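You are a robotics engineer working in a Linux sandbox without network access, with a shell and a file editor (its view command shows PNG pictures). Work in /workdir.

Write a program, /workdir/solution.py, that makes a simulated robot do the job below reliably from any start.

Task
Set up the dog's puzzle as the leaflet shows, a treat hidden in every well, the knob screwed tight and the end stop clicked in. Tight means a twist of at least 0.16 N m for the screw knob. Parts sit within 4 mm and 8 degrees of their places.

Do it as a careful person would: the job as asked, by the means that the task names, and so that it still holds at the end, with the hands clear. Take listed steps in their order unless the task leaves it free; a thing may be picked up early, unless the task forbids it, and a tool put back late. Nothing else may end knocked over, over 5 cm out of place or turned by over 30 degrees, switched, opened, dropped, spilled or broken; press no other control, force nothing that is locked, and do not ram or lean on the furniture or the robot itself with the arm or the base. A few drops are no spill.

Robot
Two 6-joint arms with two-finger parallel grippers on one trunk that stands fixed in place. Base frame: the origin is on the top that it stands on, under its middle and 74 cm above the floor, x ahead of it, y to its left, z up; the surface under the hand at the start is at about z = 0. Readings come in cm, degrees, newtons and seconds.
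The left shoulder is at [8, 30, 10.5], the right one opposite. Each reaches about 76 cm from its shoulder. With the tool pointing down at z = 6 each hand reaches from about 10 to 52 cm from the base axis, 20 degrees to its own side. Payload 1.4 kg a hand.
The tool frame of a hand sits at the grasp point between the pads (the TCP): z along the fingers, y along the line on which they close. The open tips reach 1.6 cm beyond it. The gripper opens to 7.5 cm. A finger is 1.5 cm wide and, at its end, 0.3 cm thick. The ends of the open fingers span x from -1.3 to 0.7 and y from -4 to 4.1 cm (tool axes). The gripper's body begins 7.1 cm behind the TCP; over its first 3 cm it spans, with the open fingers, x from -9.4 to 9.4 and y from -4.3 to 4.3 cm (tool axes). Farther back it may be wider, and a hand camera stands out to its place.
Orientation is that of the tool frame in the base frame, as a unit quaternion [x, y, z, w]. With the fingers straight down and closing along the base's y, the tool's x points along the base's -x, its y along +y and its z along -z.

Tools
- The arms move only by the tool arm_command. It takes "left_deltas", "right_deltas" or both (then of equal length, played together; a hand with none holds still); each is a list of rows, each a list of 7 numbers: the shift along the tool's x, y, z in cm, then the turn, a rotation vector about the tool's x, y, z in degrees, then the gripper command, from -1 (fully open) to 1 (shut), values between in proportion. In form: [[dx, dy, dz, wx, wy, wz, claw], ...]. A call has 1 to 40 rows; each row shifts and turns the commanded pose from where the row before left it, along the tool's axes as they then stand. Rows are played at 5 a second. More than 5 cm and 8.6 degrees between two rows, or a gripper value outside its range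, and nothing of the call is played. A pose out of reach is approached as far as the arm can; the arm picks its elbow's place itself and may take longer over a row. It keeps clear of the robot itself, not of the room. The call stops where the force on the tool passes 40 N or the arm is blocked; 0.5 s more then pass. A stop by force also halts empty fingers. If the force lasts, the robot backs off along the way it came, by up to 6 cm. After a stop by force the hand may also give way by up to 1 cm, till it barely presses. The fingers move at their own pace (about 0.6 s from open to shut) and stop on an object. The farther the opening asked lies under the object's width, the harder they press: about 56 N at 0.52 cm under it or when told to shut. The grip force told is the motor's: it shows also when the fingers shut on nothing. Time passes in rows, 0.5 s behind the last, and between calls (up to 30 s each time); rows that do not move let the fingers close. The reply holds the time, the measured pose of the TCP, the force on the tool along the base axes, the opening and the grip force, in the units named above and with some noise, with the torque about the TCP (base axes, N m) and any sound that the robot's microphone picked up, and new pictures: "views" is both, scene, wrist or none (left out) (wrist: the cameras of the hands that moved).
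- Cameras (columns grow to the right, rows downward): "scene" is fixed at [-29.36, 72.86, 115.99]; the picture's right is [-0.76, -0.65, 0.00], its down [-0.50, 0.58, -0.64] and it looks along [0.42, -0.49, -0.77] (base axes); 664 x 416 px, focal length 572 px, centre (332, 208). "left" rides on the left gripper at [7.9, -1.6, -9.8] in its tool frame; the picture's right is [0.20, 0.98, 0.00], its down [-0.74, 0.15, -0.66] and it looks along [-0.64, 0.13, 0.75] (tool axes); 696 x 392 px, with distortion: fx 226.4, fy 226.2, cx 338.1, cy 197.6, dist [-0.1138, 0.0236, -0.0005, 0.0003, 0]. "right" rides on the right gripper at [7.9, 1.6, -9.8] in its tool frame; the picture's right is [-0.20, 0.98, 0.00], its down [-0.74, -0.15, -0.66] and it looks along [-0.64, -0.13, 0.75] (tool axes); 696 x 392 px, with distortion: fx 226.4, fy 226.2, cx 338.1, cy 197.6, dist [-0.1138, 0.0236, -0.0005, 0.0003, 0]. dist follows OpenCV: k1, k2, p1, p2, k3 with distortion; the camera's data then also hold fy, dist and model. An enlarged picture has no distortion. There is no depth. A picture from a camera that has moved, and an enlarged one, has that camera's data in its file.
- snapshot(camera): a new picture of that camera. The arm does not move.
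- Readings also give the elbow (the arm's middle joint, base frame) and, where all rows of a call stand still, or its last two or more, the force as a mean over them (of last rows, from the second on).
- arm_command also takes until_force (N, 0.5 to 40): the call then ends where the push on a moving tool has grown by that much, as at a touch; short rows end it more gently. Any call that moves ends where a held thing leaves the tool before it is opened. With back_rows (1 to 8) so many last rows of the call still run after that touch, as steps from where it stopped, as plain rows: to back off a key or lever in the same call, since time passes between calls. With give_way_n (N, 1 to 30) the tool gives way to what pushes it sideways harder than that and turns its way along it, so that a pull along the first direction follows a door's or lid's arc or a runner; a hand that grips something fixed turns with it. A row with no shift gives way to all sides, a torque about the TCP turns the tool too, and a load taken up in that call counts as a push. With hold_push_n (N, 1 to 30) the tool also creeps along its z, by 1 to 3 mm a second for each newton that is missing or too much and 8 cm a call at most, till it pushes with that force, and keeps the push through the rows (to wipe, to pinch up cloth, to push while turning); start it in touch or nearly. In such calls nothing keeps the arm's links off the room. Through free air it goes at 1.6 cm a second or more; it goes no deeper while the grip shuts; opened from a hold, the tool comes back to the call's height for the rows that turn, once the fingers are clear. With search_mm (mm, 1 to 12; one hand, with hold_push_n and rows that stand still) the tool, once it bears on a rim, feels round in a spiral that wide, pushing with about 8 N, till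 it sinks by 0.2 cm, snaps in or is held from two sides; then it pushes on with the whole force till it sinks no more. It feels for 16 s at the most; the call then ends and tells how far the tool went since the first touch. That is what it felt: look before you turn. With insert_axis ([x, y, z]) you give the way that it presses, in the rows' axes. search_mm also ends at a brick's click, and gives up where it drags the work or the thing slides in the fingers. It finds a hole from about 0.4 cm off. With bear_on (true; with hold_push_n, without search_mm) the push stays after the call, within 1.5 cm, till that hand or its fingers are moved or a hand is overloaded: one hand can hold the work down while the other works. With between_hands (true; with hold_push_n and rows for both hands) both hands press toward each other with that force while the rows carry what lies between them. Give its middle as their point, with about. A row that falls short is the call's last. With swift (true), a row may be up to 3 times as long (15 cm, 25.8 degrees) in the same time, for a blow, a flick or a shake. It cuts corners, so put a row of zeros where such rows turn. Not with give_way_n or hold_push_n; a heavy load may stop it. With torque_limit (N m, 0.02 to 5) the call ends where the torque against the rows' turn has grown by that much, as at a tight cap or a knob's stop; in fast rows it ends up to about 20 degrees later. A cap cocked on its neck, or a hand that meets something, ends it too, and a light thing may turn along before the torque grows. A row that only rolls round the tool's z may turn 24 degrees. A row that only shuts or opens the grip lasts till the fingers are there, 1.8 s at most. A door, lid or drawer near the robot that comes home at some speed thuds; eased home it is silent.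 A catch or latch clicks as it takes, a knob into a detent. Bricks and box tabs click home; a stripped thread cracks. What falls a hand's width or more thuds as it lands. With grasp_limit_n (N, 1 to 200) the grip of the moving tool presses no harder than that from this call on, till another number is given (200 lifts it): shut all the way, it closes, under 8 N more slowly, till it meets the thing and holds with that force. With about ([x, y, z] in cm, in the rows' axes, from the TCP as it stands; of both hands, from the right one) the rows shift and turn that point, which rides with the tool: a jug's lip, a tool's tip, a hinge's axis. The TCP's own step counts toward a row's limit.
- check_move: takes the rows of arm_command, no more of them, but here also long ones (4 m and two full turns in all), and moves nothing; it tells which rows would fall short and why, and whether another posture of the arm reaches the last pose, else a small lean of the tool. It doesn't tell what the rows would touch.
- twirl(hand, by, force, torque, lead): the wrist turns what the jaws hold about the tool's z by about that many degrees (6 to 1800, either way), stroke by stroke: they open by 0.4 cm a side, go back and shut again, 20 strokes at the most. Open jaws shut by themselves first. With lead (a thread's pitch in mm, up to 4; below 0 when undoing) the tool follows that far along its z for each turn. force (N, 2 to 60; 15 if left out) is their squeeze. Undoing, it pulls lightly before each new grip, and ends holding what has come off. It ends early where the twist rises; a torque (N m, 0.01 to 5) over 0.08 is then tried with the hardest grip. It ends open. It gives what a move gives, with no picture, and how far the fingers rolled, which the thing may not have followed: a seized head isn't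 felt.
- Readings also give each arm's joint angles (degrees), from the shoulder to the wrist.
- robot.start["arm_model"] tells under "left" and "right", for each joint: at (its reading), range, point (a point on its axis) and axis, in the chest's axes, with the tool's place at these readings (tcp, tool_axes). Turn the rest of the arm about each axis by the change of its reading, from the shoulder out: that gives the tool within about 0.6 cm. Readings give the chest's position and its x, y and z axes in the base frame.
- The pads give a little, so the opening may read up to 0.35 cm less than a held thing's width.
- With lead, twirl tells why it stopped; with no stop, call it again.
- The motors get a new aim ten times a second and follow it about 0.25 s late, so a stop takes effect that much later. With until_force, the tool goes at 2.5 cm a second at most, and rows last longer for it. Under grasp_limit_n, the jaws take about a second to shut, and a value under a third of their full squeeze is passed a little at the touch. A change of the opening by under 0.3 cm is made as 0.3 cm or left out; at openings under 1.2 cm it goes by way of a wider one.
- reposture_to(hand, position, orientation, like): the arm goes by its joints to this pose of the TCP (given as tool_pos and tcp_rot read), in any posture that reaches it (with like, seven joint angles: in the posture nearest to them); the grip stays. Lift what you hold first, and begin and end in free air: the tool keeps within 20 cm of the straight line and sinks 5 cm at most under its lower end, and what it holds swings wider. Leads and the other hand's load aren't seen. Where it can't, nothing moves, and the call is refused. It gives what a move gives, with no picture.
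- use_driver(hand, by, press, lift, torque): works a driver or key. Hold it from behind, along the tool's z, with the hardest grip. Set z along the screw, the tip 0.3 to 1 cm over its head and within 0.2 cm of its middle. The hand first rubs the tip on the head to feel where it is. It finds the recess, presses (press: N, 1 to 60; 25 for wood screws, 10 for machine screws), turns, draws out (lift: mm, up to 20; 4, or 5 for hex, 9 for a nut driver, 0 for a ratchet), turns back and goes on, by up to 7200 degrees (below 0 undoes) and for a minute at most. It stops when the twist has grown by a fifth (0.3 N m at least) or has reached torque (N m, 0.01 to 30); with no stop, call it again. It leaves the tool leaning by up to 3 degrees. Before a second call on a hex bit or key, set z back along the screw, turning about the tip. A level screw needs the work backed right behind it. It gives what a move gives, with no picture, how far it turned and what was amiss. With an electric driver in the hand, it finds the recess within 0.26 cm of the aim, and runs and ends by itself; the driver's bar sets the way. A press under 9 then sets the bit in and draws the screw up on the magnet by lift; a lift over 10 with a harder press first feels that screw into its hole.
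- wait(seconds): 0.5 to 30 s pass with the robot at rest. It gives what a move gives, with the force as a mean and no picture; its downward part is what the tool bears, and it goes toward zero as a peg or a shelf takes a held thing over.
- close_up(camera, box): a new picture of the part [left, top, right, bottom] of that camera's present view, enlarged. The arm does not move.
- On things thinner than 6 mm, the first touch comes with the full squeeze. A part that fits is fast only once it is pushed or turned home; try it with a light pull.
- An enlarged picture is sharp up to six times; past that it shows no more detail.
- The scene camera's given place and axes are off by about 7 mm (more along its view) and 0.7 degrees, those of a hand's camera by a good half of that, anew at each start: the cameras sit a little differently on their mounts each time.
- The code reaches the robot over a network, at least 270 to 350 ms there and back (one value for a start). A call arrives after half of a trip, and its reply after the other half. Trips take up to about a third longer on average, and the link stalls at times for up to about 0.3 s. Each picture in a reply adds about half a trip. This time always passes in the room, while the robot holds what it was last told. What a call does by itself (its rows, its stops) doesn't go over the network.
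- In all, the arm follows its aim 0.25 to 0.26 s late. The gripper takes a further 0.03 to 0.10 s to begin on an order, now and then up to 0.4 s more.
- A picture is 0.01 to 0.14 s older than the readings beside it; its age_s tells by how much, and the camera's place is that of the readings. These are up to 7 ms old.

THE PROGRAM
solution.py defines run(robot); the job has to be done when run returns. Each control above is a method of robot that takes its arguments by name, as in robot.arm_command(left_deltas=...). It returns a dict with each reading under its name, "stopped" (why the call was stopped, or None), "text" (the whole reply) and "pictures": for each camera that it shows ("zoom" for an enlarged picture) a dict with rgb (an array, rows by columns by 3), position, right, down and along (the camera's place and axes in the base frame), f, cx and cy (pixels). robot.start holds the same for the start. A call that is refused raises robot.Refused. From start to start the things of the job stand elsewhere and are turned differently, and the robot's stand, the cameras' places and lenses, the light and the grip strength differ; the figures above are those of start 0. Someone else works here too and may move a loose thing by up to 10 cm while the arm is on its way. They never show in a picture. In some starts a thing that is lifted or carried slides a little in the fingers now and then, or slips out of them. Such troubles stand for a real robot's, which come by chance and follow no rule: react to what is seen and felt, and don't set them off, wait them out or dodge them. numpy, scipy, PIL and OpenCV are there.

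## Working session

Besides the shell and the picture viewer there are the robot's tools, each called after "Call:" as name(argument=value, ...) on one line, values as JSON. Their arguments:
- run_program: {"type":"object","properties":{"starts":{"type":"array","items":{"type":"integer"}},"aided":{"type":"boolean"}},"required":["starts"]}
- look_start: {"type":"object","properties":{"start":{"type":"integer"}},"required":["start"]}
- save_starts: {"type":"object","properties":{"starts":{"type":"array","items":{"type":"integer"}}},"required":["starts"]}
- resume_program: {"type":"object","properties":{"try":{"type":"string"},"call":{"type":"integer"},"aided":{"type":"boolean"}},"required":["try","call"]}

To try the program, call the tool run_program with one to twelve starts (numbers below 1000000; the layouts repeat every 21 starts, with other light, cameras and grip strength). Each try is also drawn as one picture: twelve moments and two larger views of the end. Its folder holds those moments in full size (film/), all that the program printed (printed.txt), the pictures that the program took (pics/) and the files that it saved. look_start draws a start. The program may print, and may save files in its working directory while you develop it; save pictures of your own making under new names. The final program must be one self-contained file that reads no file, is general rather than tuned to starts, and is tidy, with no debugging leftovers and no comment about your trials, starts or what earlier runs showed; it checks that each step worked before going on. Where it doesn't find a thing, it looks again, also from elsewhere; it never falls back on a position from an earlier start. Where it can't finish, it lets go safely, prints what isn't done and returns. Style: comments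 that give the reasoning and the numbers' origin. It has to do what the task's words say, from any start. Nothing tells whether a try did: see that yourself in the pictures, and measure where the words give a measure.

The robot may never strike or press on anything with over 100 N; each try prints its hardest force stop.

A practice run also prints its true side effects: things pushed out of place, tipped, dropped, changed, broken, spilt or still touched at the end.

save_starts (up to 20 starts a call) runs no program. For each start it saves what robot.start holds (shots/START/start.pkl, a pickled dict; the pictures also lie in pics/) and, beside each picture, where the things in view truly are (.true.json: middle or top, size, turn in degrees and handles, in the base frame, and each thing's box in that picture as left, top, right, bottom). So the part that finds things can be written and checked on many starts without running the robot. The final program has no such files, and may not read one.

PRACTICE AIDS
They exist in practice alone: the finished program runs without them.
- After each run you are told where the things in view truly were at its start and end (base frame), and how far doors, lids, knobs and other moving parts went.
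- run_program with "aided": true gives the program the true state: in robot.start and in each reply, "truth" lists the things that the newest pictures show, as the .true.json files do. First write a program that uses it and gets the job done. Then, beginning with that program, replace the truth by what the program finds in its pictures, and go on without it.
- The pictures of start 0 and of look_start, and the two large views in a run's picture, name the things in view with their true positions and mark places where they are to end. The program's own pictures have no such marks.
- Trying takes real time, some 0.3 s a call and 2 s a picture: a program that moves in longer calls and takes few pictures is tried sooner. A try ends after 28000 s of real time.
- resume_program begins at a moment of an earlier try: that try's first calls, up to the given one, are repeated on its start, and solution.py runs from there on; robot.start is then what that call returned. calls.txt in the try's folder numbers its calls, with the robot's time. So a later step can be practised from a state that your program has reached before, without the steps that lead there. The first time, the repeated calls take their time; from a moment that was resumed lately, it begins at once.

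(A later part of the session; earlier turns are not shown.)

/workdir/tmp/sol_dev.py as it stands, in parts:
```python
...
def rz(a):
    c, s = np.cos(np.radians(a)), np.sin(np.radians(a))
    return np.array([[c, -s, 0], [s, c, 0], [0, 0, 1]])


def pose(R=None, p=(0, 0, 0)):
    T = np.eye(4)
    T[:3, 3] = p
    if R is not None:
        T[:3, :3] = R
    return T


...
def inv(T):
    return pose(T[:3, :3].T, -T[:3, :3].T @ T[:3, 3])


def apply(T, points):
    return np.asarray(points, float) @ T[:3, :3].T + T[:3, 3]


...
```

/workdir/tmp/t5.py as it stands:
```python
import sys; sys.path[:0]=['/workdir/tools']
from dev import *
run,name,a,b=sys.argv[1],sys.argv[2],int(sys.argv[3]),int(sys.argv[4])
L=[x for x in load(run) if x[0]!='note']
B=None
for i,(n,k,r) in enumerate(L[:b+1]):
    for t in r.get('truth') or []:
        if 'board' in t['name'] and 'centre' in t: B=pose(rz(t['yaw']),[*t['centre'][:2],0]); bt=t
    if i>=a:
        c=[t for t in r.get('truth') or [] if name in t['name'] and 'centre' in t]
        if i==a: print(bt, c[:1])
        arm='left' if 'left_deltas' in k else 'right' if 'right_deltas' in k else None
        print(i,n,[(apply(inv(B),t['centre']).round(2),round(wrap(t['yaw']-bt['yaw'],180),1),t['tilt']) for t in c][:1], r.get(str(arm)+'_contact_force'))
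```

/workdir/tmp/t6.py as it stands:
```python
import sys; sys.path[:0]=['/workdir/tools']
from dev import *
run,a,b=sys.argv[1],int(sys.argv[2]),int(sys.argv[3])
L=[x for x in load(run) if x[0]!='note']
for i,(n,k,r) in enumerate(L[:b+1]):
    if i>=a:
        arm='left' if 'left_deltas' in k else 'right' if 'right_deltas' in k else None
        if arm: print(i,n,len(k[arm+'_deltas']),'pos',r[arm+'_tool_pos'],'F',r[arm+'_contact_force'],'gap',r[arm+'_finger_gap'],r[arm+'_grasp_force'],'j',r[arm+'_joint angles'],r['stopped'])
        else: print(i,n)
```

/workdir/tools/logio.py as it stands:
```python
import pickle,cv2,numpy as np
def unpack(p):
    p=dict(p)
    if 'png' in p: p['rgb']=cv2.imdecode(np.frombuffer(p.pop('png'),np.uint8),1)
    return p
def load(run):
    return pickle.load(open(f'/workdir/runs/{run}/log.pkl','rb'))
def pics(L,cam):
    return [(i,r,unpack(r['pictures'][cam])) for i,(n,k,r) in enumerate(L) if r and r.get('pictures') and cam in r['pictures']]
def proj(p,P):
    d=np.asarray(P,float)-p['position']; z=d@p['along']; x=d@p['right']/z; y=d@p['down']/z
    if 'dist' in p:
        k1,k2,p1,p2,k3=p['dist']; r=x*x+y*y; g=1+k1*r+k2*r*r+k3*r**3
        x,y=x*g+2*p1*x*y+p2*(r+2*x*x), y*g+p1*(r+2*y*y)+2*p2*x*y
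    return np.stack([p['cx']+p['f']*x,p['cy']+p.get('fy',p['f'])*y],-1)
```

```bash
cd /workdir && grep -h "RIM" runs/013_*/dbg.txt | grep -v "missed 0" | cut -d']' -f2- | cut -c1-150; grep -h "RIM" runs/013_*/dbg.txt | grep -c "missed 0"; grep -h "SEAT" runs/013_*/dbg.txt | grep -v treat | cut -d']' -f2- | sort | cut -c1-110 | awk '{print}' | sed 's/filled.*//' | column -c 200
```

```text
     RIM yellow stopper 3.3 missed 5 [-0.01  0.03] [ 0.07 -0.03] [-0.08 -0.11] [-0.03  0.03] [0.1  0.05] out [0.1  0.05]
     RIM yellow stopper 3.3 missed 10 [-0.06  0.04] [ 0.17 -0.22] [-0.06  0.24] [-0.27  0.02] [-0.05 -0.09] out [-0.05 -0.09]
     RIM yellow stopper 3.3 missed 15 [0.06 0.24] [0.16 0.17] [0.22 0.17] [ 0.16 -0.06] [-0.05 -0.12] out [-0.05 -0.12]
     RIM yellow stopper 3.3 missed 20 [-0.13 -0.07] [ 0.05 -0.39] [-0.11  0.01] [-0.27  0.23] [-0.22 -0.19] out [-0.22 -0.19]
     RIM orange slide 4.2 missed 1 [0.22 0.16] IN [-0.1  -0.02]
     RIM red stopper 3.3 missed 1 [-0.11 -0.01] IN [0.03 0.08]
     RIM treat 3.3 missed 5 [ 0.1  -0.06] [ 0.17 -0.31] [ 0.1 -0.1] [ 0.19 -0.1 ] [ 0.08 -0.07] out [ 0.08 -0.07]
     RIM treat 3.3 missed 10 [ 0.11 -0.09] [ 0.22 -0.15] [0.01 0.05] [-0.02 -0.21] [ 0.03 -0.22] out [ 0.03 -0.22]
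     RIM treat 3.3 missed 13 [-0.02 -0.21] [ 0.03 -0.22] [ 0.02 -0.14] [-0.08  0.05] [0.22 0.23] IN [-0.09 -0.32]
     RIM treat 3.3 missed 5 [ 0.17 -0.23] [-0.04 -0.01] [0.01 0.05] [ 0.03 -0.14] [ 0.13 -0.02] out [ 0.13 -0.02]
     RIM treat 3.3 missed 10 [-0.04  0.  ] [0.1  0.15] [0.24 0.06] [-0.21  0.1 ] [-0.2  -0.29] out [-0.2  -0.29]
     RIM treat 3.3 missed 10 [-0.04  0.  ] [0.1  0.15] [0.24 0.06] [-0.21  0.1 ] [-0.2  -0.29] IN [-0.05 -0.35]
     RIM treat 3.3 missed 5 [-0.02 -0.07] [ 0.35 -0.04] [0.13 0.06] [0.14 0.14] [-0.02 -0.1 ] out [-0.02 -0.1 ]
     RIM treat 3.3 missed 10 [ 0.2  -0.07] [ 0.18 -0.07] [0.01 0.03] [-0.04 -0.04] [ 0.12 -0.05] out [ 0.12 -0.05]
     RIM treat 3.3 missed 15 [-0.01  0.01] [0.25 0.1 ] [0.03 0.15] [-0.06  0.02] [-0.2   0.07] out [-0.2   0.07]
     RIM treat 3.3 missed 15 [-0.01  0.01] [0.25 0.1 ] [0.03 0.15] [-0.06  0.02] [-0.2   0.07] IN [-0.18 -0.33]
     RIM green stopper 3.3 missed 5 [-0.03 -0.06] [0.04 0.16] [ 0.03 -0.08] [-0.06  0.  ] [0.08 0.07] out [0.08 0.07]
     RIM green stopper 3.3 missed 5 [-0.03 -0.06] [0.04 0.16] [ 0.03 -0.08] [-0.06  0.  ] [0.08 0.07] IN [-0.12 -0.06]
     RIM treat 3.3 missed 5 [-0.07 -0.08] [0.04 0.  ] [-0.09  0.07] [ 0.14 -0.06] [0.13 0.09] out [0.13 0.09]
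     RIM treat 3.3 missed 5 [-0.07 -0.08] [0.04 0.  ] [-0.09  0.07] [ 0.14 -0.06] [0.13 0.09] IN [ 0.13 -0.55]
     RIM red stopper 3.3 missed 5 [0.02 0.  ] [-0.13 -0.04] [-0.33  0.12] [-0.05  0.05] [-0.03 -0.02] out [-0.03 -0.02]
     RIM red stopper 3.3 missed 10 [-0.    0.01] [ 0.01 -0.06] [0.02 0.04] [0.04 0.06] [ 0.04 -0.02] out [ 0.04 -0.02]
     RIM red stopper 3.3 missed 11 [ 0.01 -0.06] [0.02 0.04] [0.04 0.06] [ 0.04 -0.02] [ 0.16 -0.07] IN [-0.13 -0.1 ]
     RIM red stopper 3.3 missed 4 [-0.2   0.18] [-0.07  0.05] [ 0.03 -0.02] [-0.05  0.11] IN [ 0.   -0.14]
93bash: column: command not found
```

```bash
cd /workdir && sed -n 316,400p runs/013_start0/dbg.txt | grep -v "update\|align\|see_board" | cut -c1-150 | head -64
```

```text
[277 573]     measure #34 yellow stopper 111/111 step [ 0.01  0.01 -0.01  0.43 -0.35  0.03] z 4.89 vs truth (array([-0.85,  0.09,  0.03]), 0, 1)
[277 573]     blend [ 0.    0.   -0.    0.07 -0.07  0.  ] surprise 0.2
[282 581]     sink to 2.40 got 3.04 off [-0.08 -0.06] F [3. 1. 5.] gap 2.23
[287 588]     sink to 2.40 got 3.26 off [-0.06 -0.05] F [2. 1. 4.] gap 2.23
[292 596]     sink to 2.40 got 3.21 off [0.03 0.06] F [3. 4. 8.] gap 2.23
[297 603]     sink to 2.40 got 3.24 off [0.02 0.07] F [6. 2. 7.] gap 2.23
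[301 608]     sink to 2.40 got 3.00 off [0.11 0.05] F [4. 2. 6.] gap 2.23
[301 608]     RIM yellow stopper 3.3 missed 10 [-0.06  0.04] [ 0.17 -0.22] [-0.06  0.24] [-0.27  0.02] [-0.05 -0.09] out [-0.05 -0.09]
[304 610]     measure #35 yellow stopper 110/113 step [ 0.04  0.02 -0.    0.7  -0.83 -0.02] z 4.63 vs truth (array([-0.89,  0.07, -0.03]), 0, 1)
[304 610]     blend [ 0.03  0.02  0.01  0.13 -0.18 -0.  ] surprise 0.9
[309 619]     sink to 2.40 got 3.18 off [0.08 0.1 ] F [5. 3. 9.] gap 2.23
[312 623]     sink to 2.40 got 3.22 off [0.17 0.08] F [6. 4. 6.] gap 2.23
[316 629]     sink to 2.40 got 3.16 off [0.21 0.03] F [4. 3. 7.] gap 2.23
[321 636]     sink to 2.40 got 3.18 off [0.02 0.04] F [4. 2. 8.] gap 2.23
[326 643]     sink to 2.40 got 2.96 off [0.12 0.01] F [3. 2. 6.] gap 2.23
[326 643]     RIM yellow stopper 3.3 missed 15 [0.06 0.24] [0.16 0.17] [0.22 0.17] [ 0.16 -0.06] [-0.05 -0.12] out [-0.05 -0.12]
[329 645]     measure #36 yellow stopper 113/114 step [ 0.01 -0.    0.    0.46 -0.73 -0.02] z 4.51 vs truth (array([-0.86,  0.04,  0.06]), 0, 1)
[329 645]     blend [ 0.01 -0.    0.    0.07 -0.14 -0.  ] surprise 0.6
[334 653]     sink to 2.40 got 3.02 off [ 0.13 -0.06] F [2. 1. 7.] gap 2.23
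[339 660]     sink to 2.40 got 3.20 off [-0.11 -0.09] F [4. 3. 7.] gap 2.23
[343 666]     sink to 2.40 got 3.03 off [-0.15 -0.09] F [1. 1. 5.] gap 2.23
[347 672]     sink to 2.40 got 3.20 off [0.03 0.07] F [5. 3. 8.] gap 2.23
[352 679]     sink to 2.40 got 3.21 off [0.05 0.06] F [5. 3. 8.] gap 2.23
[352 679]     RIM yellow stopper 3.3 missed 20 [-0.13 -0.07] [ 0.05 -0.39] [-0.11  0.01] [-0.27  0.23] [-0.22 -0.19] out [-0.22 -0.19]
[353 681] SETBACK it won't go in
[353 681]   recover right 2.23 yellow stopper
[356 688]     measure #37 yellow stopper 114/115 step [ 0.01  0.   -0.01  0.22 -0.57  0.01] z 1.81 vs truth (array([-0.63, -0.01, -0.04]), 0, 0)
[356 688]     blend [ 0.    0.   -0.    0.05 -0.09  0.  ] surprise 0.3
[358 692]     sink to -0.20 got -0.06 off [0.02 0.05] F [ 1. -0.  3.] gap 2.23
[358 692]     release at [51.54  1.01 -0.06] [ 1. -0.  3.]
[360 694]     grip (3.23,) gap 3.24 force 0.0
[361 696]   plan yellow stopper [ 30.  -47.9  -0. ] right cost 0.2 lean 0 None
[364 698]     measure #38 yellow stopper 133/133 step [-0.03  0.02  0.03  0.17 -0.33  0.  ] z -0.02 vs truth (array([-0.68, -0.01, -0.08]), 0, 0)
[364 698]     blend [-0.01 -0.   -0.    0.   -0.    0.  ] surprise 0.0
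[364 698]   plan yellow stopper [ 30.  -47.9  -0. ] right cost 0.2 lean 0 None
[367 704]     grip (0, 35) gap 2.23 force 31.9
[371 712]     measure #39 yellow stopper 114/116 step [-0.    0.   -0.05  0.46 -0.25 -0.01] z 5.10 vs truth (array([-0.88,  0.11, -0.06]), 0, 0)
[371 712]     blend [-0.02 -0.   -0.02  0.07 -0.04 -0.  ] surprise 0.4
[376 720]     sink to 2.40 got 2.81 off [ 0.01 -0.03] F [4. 3. 6.] gap 2.23
[376 720]     RIM yellow stopper 3.3 missed 0 IN [0.03 0.01]
[377 721]     sink to 2.40 got 2.80 off [-0.01  0.  ] F [1. 3. 5.] gap 2.23
[377 721]     release at [15.61  5.2   2.8 ] [1. 3. 5.]
[379 724]     grip (3.23,) gap 3.24 force 0.1
[382 726]     measure #40 yellow stopper 95/126 step [-0.01 -0.    0.17  0.62  0.17 -0.  ] z 2.87 vs truth (array([-0.91,  0.06,  0.02]), 0, 0)
[382 726]     blend [-0.03  0.03  0.09  0.41  0.12  0.  ] surprise 0.8
[382 726]     SEAT yellow stopper 95/126 [0.03 0.03 0.09 0.41 0.12 0.  ] filled 0.9717163 disc 0.96 of 51
[382 726]     shows_seated True
[382 726] GOAL blue slide
[382 726]   plan blue slide [52.9 31.   0. ] left cost 2.1 lean 12 None
[386 739]     measure #41 blue slide 78/91 step [ 0.09 -0.05 -0.09 -0.04 -0.11 -3.34] z -0.09 vs truth (array([-1.04,  0.34, -0.09]), 0.7, 0)
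[386 739]     measure #42 blue slide 61/97 step [ 0.63  0.49  0.92 -0.15  0.   -3.35] z 0.92 vs truth (array([-1.78, -0.16,  0.92]), -89.4, 0)
[386 739]     blend [-0.04  0.02 -0.02 -0.   -0.   -0.03] surprise 0.2
[386 739]   plan blue slide [53.1 31.1 -0. ] left cost 1.6 lean 12 None
[392 750]     grip (0, 35) gap 1.67 force 32.0
```

```bash
cd /workdir && python3 tmp/t5.py 013_start0 "yellow stopper" 278 302 | cut -c1-200 | sed 's/np.float64//'; python3 tmp/t5.py 013_start0 "yellow stopper" 373 379 | tail -7| cut -c1-200| sed 's/np.float64//'; python3 tmp/t6.py 013_start0 279 288 | cut -c1-200
```

```text
{'name': 'dog puzzle board', 'centre': [29.1, 3.5, 3.9], 'size': [38.0, 20.0, 7.9], 'yaw': -89.0, 'tilt': 0, 'foot_top_z': [0.0, 7.9]} [{'name': 'yellow stopper', 'centre': [34.7, -12.1, 6.1], 'size':
278 arm_command [(array([15.7 ,  5.33,  6.1 ]), 81.0, 0)] [-0.8, 0.2, 2.2]
279 arm_command [(array([15.7 ,  5.33,  5.9 ]), 81.0, 0)] [-0.2, -0.5, 1.0]
280 arm_command [(array([15.6 ,  5.33,  5.5 ]), 81.0, 0)] [-2.9, -2.7, -0.3]
281 arm_command [(array([15.69,  5.23,  5.4 ]), 81.0, 1)] [0.4, 1.2, -0.9]
282 arm_command [(array([15.59,  5.23,  5.1 ]), 81.0, 0)] [2.6, 1.2, 5.2]
283 arm_command [(array([15.59,  5.23,  5.1 ]), 81.0, 0)] [4.4, 3.5, -0.3]
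284 arm_command [(array([15.59,  5.23,  5.1 ]), 81.0, 0)] [3.2, 3.3, -3.1]
285 arm_command [(array([15.59,  5.23,  5.1 ]), 81.0, 0)] [4.4, 3.9, -3.6]
286 arm_command [(array([15.79,  4.93,  6.4 ]), 81.0, 1)] [2.3, 1.7, 0.0]
287 arm_command [(array([15.79,  4.93,  5.3 ]), 81.0, 1)] [2.1, 0.6, 4.2]
288 arm_command [(array([15.59,  5.23,  6.  ]), 81.0, 0)] [-4.5, -3.1, -1.8]
289 arm_command [(array([15.6 ,  5.33,  5.9 ]), 81.0, 0)] [-2.3, -1.9, -1.1]
290 arm_command [(array([15.6 ,  5.33,  5.8 ]), 81.0, 0)] [-0.9, -0.5, 0.8]
291 arm_command [(array([15.6 ,  5.33,  5.7 ]), 81.0, 0)] [0.3, 0.8, 1.2]
292 arm_command [(array([15.6 ,  5.33,  5.2 ]), 81.0, 1)] [3.1, 3.6, 8.5]
293 arm_command [(array([15.69,  5.23,  5.4 ]), 81.0, 0)] [-1.5, -2.5, -0.6]
294 arm_command [(array([15.59,  5.23,  5.5 ]), 81.0, 0)] [1.6, 1.6, -1.1]
295 arm_command [(array([15.59,  5.23,  5.4 ]), 81.0, 0)] [4.0, 2.5, -0.7]
296 arm_command [(array([15.49,  5.13,  5.5 ]), 81.0, 0)] [-0.7, -0.7, -2.2]
297 arm_command [(array([15.39,  5.23,  5.3 ]), 81.0, 1)] [5.9, 1.8, 7.4]
298 arm_command [(array([15.59,  4.93,  5.5 ]), 81.0, 0)] [3.1, 0.6, -0.6]
299 arm_command [(array([15.59,  5.03,  5.7 ]), 81.0, 1)] [5.5, 3.4, 1.8]
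300 arm_command [(array([15.59,  4.93,  5.7 ]), 81.0, 1)] [-1.4, -0.3, -1.3]
301 arm_command [(array([15.59,  5.03,  5.1 ]), 81.0, 1)] [3.5, 1.5, 5.8]
302 arm_command [(array([15.49,  5.13,  6.6 ]), 81.0, 1)] [-0.1, 0.1, -1.6]
373 arm_command [(array([15.49,  5.03,  5.6 ]), 81.0, 0)] [-3.8, -1.1, -0.7]
374 arm_command [(array([15.59,  5.13,  5.6 ]), 81.0, 0)] [-2.4, -1.6, -1.4]
375 arm_command [(array([15.59,  5.13,  5.6 ]), 81.0, 0)] [-2.1, -0.1, -0.8]
376 arm_command [(array([15.59,  5.13,  4.8 ]), 81.0, 0)] [4.3, 3.3, 5.8]
377 arm_command [(array([15.59,  5.13,  4.8 ]), 81.0, 0)] [0.7, 2.6, 5.3]
378 arm_command [(array([15.59,  5.13,  4.8 ]), 81.0, 0)] [2.5, 1.8, 5.0]
379 arm_command [(array([15.59,  5.13,  4.8 ]), 81.0, 0)] [-1.0, 0.1, 0.2]
279 arm_command 2 pos [34.34, -11.87, 7.67] F [-0.2, -0.5, 1.0] gap 2.23 33.3 j [33.5, 23.1, 0.0, 87.5, 67.9, 91.5, -1.2] None
280 arm_command 2 pos [34.33, -11.77, 7.25] F [-2.9, -2.7, -0.3] gap 2.23 33.0 j [33.6, 24.0, 0.0, 87.3, 67.9, 91.5, -1.1] None
281 arm_command 2 pos [34.24, -11.82, 7.2] F [0.4, 1.2, -0.9] gap 2.23 32.9 j [33.7, 23.9, 0.0, 87.5, 67.9, 91.8, -0.8] None
282 arm_command 5 pos [34.24, -11.74, 6.79] F [2.6, 1.2, 5.2] gap 2.23 32.5 j [33.8, 24.0, 0.0, 88.3, 66.9, 91.7, -0.7] None
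283 arm_command 2 pos [34.24, -11.9, 6.93] F [4.4, 3.5, -0.3] gap 2.23 32.5 j [33.6, 23.8, 0.0, 88.2, 67.2, 91.6, -0.9] None
284 arm_command 2 pos [34.17, -11.9, 6.94] F [3.2, 3.3, -3.1] gap 2.23 32.7 j [33.6, 23.7, 0.0, 88.4, 67.2, 91.6, -0.9] None
285 arm_command 2 pos [34.18, -11.93, 6.98] F [4.4, 3.9, -3.6] gap 2.23 33.4 j [33.6, 23.6, 0.0, 88.4, 67.2, 91.7, -0.9] None
286 arm_command 2 pos [33.88, -12.1, 8.22] F [2.3, 1.7, 0.0] gap 2.23 32.6 j [33.7, 21.5, 0.0, 88.5, 68.2, 91.6, -1.0] None
287 arm_command 8 pos [33.98, -12.07, 7.01] F [2.1, 0.6, 4.2] gap 2.23 33.2 j [33.6, 22.1, 0.0, 90.4, 65.7, 91.7, -1.0] None
288 arm_command 2 pos [34.27, -11.91, 7.86] F [-4.5, -3.1, -1.8] gap 2.23 33.0 j [33.6, 22.9, 0.0, 87.3, 68.3, 91.7, -1.0] None
```

```bash
cd /workdir && cat > tmp/t9.py <<'EOF'
import sys; sys.path[:0]=['/workdir/tools']
from dev import *
for run in sys.argv[2:]:
    L=[x for x in load(run) if x[0]!='note']; last={}; B=None
    for i,(n,k,r) in enumerate(L):
        for t in r.get('truth') or []:
            if 'board' in t['name'] and 'centre' in t: B=pose(rz(t['yaw']),[*t['centre'][:2],0]); bt=t
        for t in r.get('truth') or []:
            if 'centre' in t and B is not None and sys.argv[1] in t['name']:
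                p=apply(inv(B),t['centre']).round(1)
                if abs(p[0])<19 and abs(p[1])<10 and t['foot_top_z'][0]<3.1: last[t['name']+str(int(round(p[0]/3)))+str(int(round(p[1]/3)))]=(p[:2].tolist(),t['foot_top_z'],t['tilt'])
    print(run,*[v for k,v in sorted(last.items())])
EOF
python3 tmp/t9.py stopper 013_start{0,1,3,4,5,6}; python3 tmp/t9.py treat 013_start{0,5}; grep -h -B3 "release at" runs/013_start[01456]/dbg.txt | grep -A2 "RIM.*stopper" | grep sink | cut -c1-100; grep -h "SEAT.*stopper" runs/013*/dbg.txt | cut -c1-100
```

```text
013_start0 ([9.4, 5.2], [2.9, 6.8], 0) ([3.1, 5.1], [2.9, 6.8], 0) ([15.6, 5.1], [2.9, 6.8], 0)
013_start1 ([9.3, 5.2], [2.7, 6.6], 0) ([2.9, 5.1], [2.7, 6.6], 0) ([15.5, 5.2], [2.7, 6.6], 0)
013_start3
013_start4 ([9.3, 5.1], [2.7, 6.6], 0) ([3.0, 5.2], [2.7, 6.6], 0) ([15.6, 5.0], [2.7, 6.6], 0)
013_start5 ([9.3, 5.2], [2.7, 6.6], 0) ([3.0, 5.1], [3.0, 6.9], 0) ([15.5, 5.1], [2.9, 6.8], 0)
013_start6 ([9.3, 5.2], [2.7, 6.6], 0) ([2.9, 5.2], [2.7, 6.6], 0) ([15.5, 5.3], [2.8, 6.8], 0)
013_start0 ([-5.6, -2.2], [1.2, 2.6], 0) ([-9.5, 4.8], [1.2, 2.6], 0) ([-13.7, -2.3], [1.2, 2.6], 0) ([4.0, -4.7], [1.2, 2.6], 0) ([3.2, 5.2], [1.2, 2.6], 0) ([9.6, -4.8], [1.2, 2.6], 0) ([9.4, 5.3], [1.2, 2.6], 0) ([15.8, 4.9], [1.2, 2.6], 0)
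013_start5 ([-5.6, -2.6], [1.2, 2.6], 0) ([-10.1, 4.9], [1.2, 2.6], 0) ([-13.8, -3.0], [1.2, 2.6], 0) ([4.3, -4.7], [1.2, 2.6], 0) ([2.9, 5.1], [1.2, 2.6], 0) ([9.8, -4.9], [1.2, 2.6], 0) ([9.4, 5.1], [1.2, 2.6], 0) ([15.8, 5.2], [1.2, 2.6], 0)
[218 478]     sink to 2.40 got 2.81 off [0.01 0.01] F [ 4. -5.  2.] gap 2.27
[241 520]     sink to 2.40 got 2.80 off [ 0.02 -0.03] F [4. 3. 5.] gap 2.27
[377 721]     sink to 2.40 got 2.80 off [-0.01  0.  ] F [1. 3. 5.] gap 2.23
[235 540]     sink to 2.40 got 2.64 off [0.02 0.02] F [-2. -4. -1.] gap 2.24
[256 589]     sink to 2.40 got 2.67 off [ 0.02 -0.04] F [ 2. -2.  4.] gap 2.24
[277 628]     sink to 2.40 got 2.70 off [0.07 0.01] F [2. 5. 4.] gap 2.24
[286 571]     sink to 2.40 got 2.67 off [0.05 0.02] F [1. 1. 4.] gap 2.24
[332 637]     sink to 2.40 got 2.66 off [-0.07 -0.05] F [0. 0. 4.] gap 2.27
[350 667]     sink to 2.40 got 2.59 off [-0.03 -0.01] F [-0.  0.  4.] gap 2.27
[403 836]     sink to 2.40 got 2.85 off [-0.03 -0.04] F [0. 3. 4.] gap 2.25
[425 872]     sink to 2.40 got 2.70 off [-0.   -0.03] F [1. 2. 1.] gap 2.25
[464 954]     sink to 2.40 got 2.77 off [ 0.03 -0.01] F [ 0. -0.  5.] gap 2.29
[248 525]     sink to 2.40 got 2.62 off [-0.04  0.01] F [2. 1. 3.] gap 2.27
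[271 561]     sink to 2.40 got 2.67 off [-0.07 -0.05] F [4. 4. 4.] gap 2.25
[295 600]     sink to 2.40 got 2.76 off [-0.02  0.02] F [2. 2. 5.] gap 2.25
[223 482]     SEAT red stopper 87/129 [0.01 0.02 0.08 0.66 0.46 0.  ] filled 0.9988176 disc 1.00 of 
[246 525]     SEAT green stopper 100/125 [0.02 0.1  0.08 0.28 0.14 0.  ] filled 0.98778826 disc 0.98
[382 726]     SEAT yellow stopper 95/126 [0.03 0.03 0.09 0.41 0.12 0.  ] filled 0.9717163 disc 0.96 
[240 544]     SEAT red stopper 135/156 [0.03 0.05 0.03 0.15 0.21 0.  ] filled 0.9842933 disc 1.00 of
[261 594]     SEAT green stopper 80/114 [0.07 0.02 0.03 1.15 0.67 0.  ] filled 0.9738831 disc 0.98 o
[282 633]     SEAT yellow stopper 87/122 [0.08 0.02 0.   0.6  0.69 0.  ] filled 0.9600624 disc 0.95 
[291 575]     SEAT red stopper 93/123 [0.   0.09 0.03 1.   0.05 0.  ] filled 0.9985525 disc 1.00 of 
[337 641]     SEAT green stopper 64/104 [0.04 0.05 0.16 0.22 0.16 0.  ] filled 0.99401426 disc 1.00 
[355 672]     SEAT yellow stopper 107/137 [0.02 0.02 0.04 1.03 0.67 0.  ] filled 0.9678401 disc 0.99
[408 840]     SEAT red stopper 130/148 [0.03 0.12 0.12 0.06 0.19 0.  ] filled 0.99729836 disc 1.00 o
[430 876]     SEAT green stopper 135/161 [0.01 0.05 0.03 0.06 0.03 0.  ] filled 0.9678705 disc 0.99 
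[469 958]     SEAT yellow stopper 96/130 [0.06 0.08 0.07 0.52 0.33 0.  ] filled 0.91660607 disc 0.90
[253 529]     SEAT red stopper 135/157 [0.01 0.03 0.04 0.18 0.1  0.  ] filled 0.9824347 disc 1.00 of
[276 566]     SEAT green stopper 110/139 [0.03 0.   0.02 1.18 0.81 0.  ] filled 0.9608035 disc 0.98 
[300 604]     SEAT yellow stopper 99/124 [0.04 0.05 0.07 0.47 0.23 0.  ] filled 0.942875 disc 0.93 o
```

```bash
cd /workdir && sed -i 's/t\[.foot_top_z.\]\[0\]<3.1/t["foot_top_z"][0]<float(sys.argv[2])/; s/sys.argv\[2:\]/sys.argv[3:]/' tmp/t9.py && for p in "peg 3" "end.stop 3" "ring 3.6" "disc 4.2" "knob 7" "slide 3.5"; do set -- $p; echo $1; python3 tmp/t9.py "${1/./ }" $2 013_start{1,5,6} | cut -c1-200; done;  grep -h "SEAT" runs/013_*/dbg.txt | grep -v "treat\|stopper" | cut -d']' -f2- | sort | sed 's/filled.*//'; grep -h "stroke" runs/013_start5/dbg.txt | cut -c1-200
```

```text
peg
013_start1
013_start5 ([-5.1, 2.6], [2.2, 6.8], 0)
013_start6 ([-5.2, 2.9], [2.2, 6.8], 0)
end.stop
013_start1
013_start5
013_start6
ring
013_start1 ([-9.8, -0.0], [3.3, 3.8], 0)
013_start5 ([-9.8, -0.0], [3.3, 3.8], 0)
013_start6 ([-9.8, 0.1], [3.3, 3.8], 0)
disc
013_start1 ([-9.8, -0.0], [3.8, 6.6], 0)
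013_start5 ([-9.8, -0.0], [3.8, 6.6], 0)
013_start6 ([-9.9, 0.0], [3.8, 6.6], 0)
knob
013_start1
013_start5
013_start6
slide
013_start1 ([4.0, -4.7], [3.3, 6.5], 0) ([15.9, -4.5], [3.3, 6.5], 0) ([9.4, -4.6], [3.3, 6.5], 0) ([15.8, -4.7], [3.3, 6.5], 0)
013_start5 ([4.0, -4.7], [3.3, 6.5], 0) ([15.6, -4.8], [3.3, 6.5], 0) ([9.4, -4.7], [3.3, 6.5], 0) ([15.7, -4.8], [3.3, 6.5], 0)
013_start6 ([4.0, -4.6], [3.3, 6.5], 0) ([15.8, -4.7], [3.3, 6.5], 0) ([9.4, -4.6], [3.3, 6.5], 0) ([15.7, -4.7], [3.3, 6.5], 0)
     SEAT blue slide 17/17 [0.02 0.03 0.08 0.41 0.23 1.  ] 
     SEAT blue slide 21/22 [0.02 0.02 0.06 0.82 0.31 0.64] 
     SEAT blue slide 32/34 [0.01 0.   0.01 0.28 0.02 0.16] 
     SEAT blue slide 33/35 [0.03 0.   0.01 0.12 0.01 0.  ] 
     SEAT blue slide 34/34 [0.01 0.   0.08 0.2  0.19 0.1 ] 
     SEAT disc 154/182 [0.07 0.02 0.02 0.07 0.   0.13] 
     SEAT disc 160/176 [0.   0.   0.01 0.02 0.05 0.01] 
     SEAT disc 161/179 [0.03 0.01 0.03 0.03 0.05 0.21] 
     SEAT disc 170/189 [0.   0.06 0.03 0.01 0.11 0.37] 
     SEAT end stop 121/157 [0.03 0.01 0.02 0.32 0.21 0.  ] 
     SEAT end stop 131/146 [0.01 0.04 0.02 0.18 0.03 0.  ] 
     SEAT end stop 135/149 [0.03 0.01 0.02 0.1  0.07 0.  ] 
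     SEAT end stop 156/157 [0.02 0.01 0.02 0.07 0.13 0.  ] 
     SEAT locking peg 123/149 [0.05 0.01 0.07 1.05 0.08 0.  ] 
     SEAT locking peg 133/148 [0.01 0.03 0.06 0.46 0.55 0.  ] 
     SEAT locking peg 145/148 [0.04 0.01 0.14 0.76 0.3  0.  ] 
     SEAT orange slide 17/17 [0.04 0.   0.02 0.   0.04 0.03] 
     SEAT orange slide 19/20 [0.06 0.01 0.02 0.   0.4  0.1 ] 
     SEAT orange slide 33/34 [0.06 0.   0.03 0.35 0.02 0.21] 
     SEAT orange slide 33/34 [0.08 0.   0.02 0.04 0.03 0.08] 
     SEAT screw knob 71/133 [0.01 0.01 0.01 0.2  0.2  0.06] 
     SEAT screw knob 71/133 [0.01 0.01 0.02 0.02 0.06 0.13] 
     SEAT screw knob 96/133 [0.03 0.01 0.   0.07 0.02 0.35] 
     SEAT spacer ring 107/110 [0.06 0.01 0.03 0.2  0.09 0.  ] 
     SEAT spacer ring 109/110 [0.04 0.01 0.02 0.22 0.05 0.  ] 
     SEAT spacer ring 122/130 [0.02 0.03 0.03 0.02 0.01 0.  ] 
     SEAT spacer ring 62/63 [0.01 0.06 0.03 0.05 0.21 0.  ] 
[637 1292]     stroke total 143 foot 7.32 tool [-9.74 -0.1   9.28] lag 0.6 T [0.24, 0.23, 0.06] F [ 2. -4.  3.] gap 3.13 None
[642 1311]     stroke total 358 foot 7.24 tool [-9.78 -0.17  9.13] lag 0.6 T [0.0, 0.1, 0.03] F [-0. -2.  2.] gap 3.13 None
[647 1331]     stroke total 574 foot 7.17 tool [-9.77 -0.06  9.11] lag 0.7 T [0.12, 0.2, 0.08] F [ 2. -3.  2.] gap 3.13 None
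[655 1351]     stroke total 753 foot 7.11 tool [-9.83  0.04  9.18] lag 0.7 T [-0.03, 0.08, 0.13] F [ 2. -3.  2.] gap 3.13 None
[661 1372]     stroke total 932 foot 7.04 tool [-9.82 -0.    8.87] lag 1.0 T [0.19, 0.2, 0.05] F [ 1. -4.  2.] gap 3.15 None
[667 1391]     stroke total 1112 foot 6.98 tool [-9.74 -0.05  8.91] lag 0.2 T [0.03, 0.18, 0.05] F [ 0. -0. -0.] gap 3.13 None
[675 1412]     stroke total 1291 foot 6.92 tool [-9.83  0.09  8.84] lag 0.8 T [0.04, 0.14, 0.08] F [ 1. -4.  1.] gap 3.13 None
[682 1432]     stroke total 1471 foot 6.86 tool [-9.79 -0.07  8.77] lag 0.5 T [0.11, 0.2, 0.06] F [ 0. -4.  2.] gap 3.13 None
[688 1457]     stroke total 1653 foot 6.79 tool [-9.76 -0.14  8.81] lag 0.8 T [-0.07, 0.06, 0.12] F [-1.  1. -0.] gap 3.13 None
[697 1487]     stroke total 1836 foot 6.73 tool [-9.72 -0.23  8.75] lag 0.8 T [-0.11, 0.15, 0.1] F [ 1. -2.  1.] gap 3.13 None
[705 1520]     stroke total 2051 foot 6.66 tool [-9.73 -0.11  8.58] lag 0.8 T [0.21, 0.2, 0.05] F [ 2. -3.  1.] gap 3.13 None
[711 1552]     stroke total 2264 foot 6.58 tool [-9.63 -0.38  8.66] lag 2.2 T [0.05, 0.03, 0.26] F [ 0. -2.  1.] gap 3.13 None
[719 1568]     stroke total 2266 foot 6.58 tool [-9.9  -0.06  8.65] lag 0.0 T [0.05, -0.02, -0.2] F [ 3. -1.  2.] gap 3.13 stopped in row 3 (left hand): the torque grew by the amount asked; the comman
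[726 1582]     stroke total 2294 foot 6.57 tool [-9.85 -0.11  8.61] lag 0.0 T [-0.07, -0.01, -0.2] F [ 2. -2.  2.] gap 3.12 stopped in row 10 (left hand): the torque grew by the amount asked; the comm
[732 1591]     stroke total 2296 foot 6.57 tool [-9.89 -0.    8.71] lag 0.0 T [0.12, 0.05, -0.19] F [ 2. -2.  1.] gap 3.12 stopped in row 3 (left hand): the torque grew by the amount asked; the comman
```

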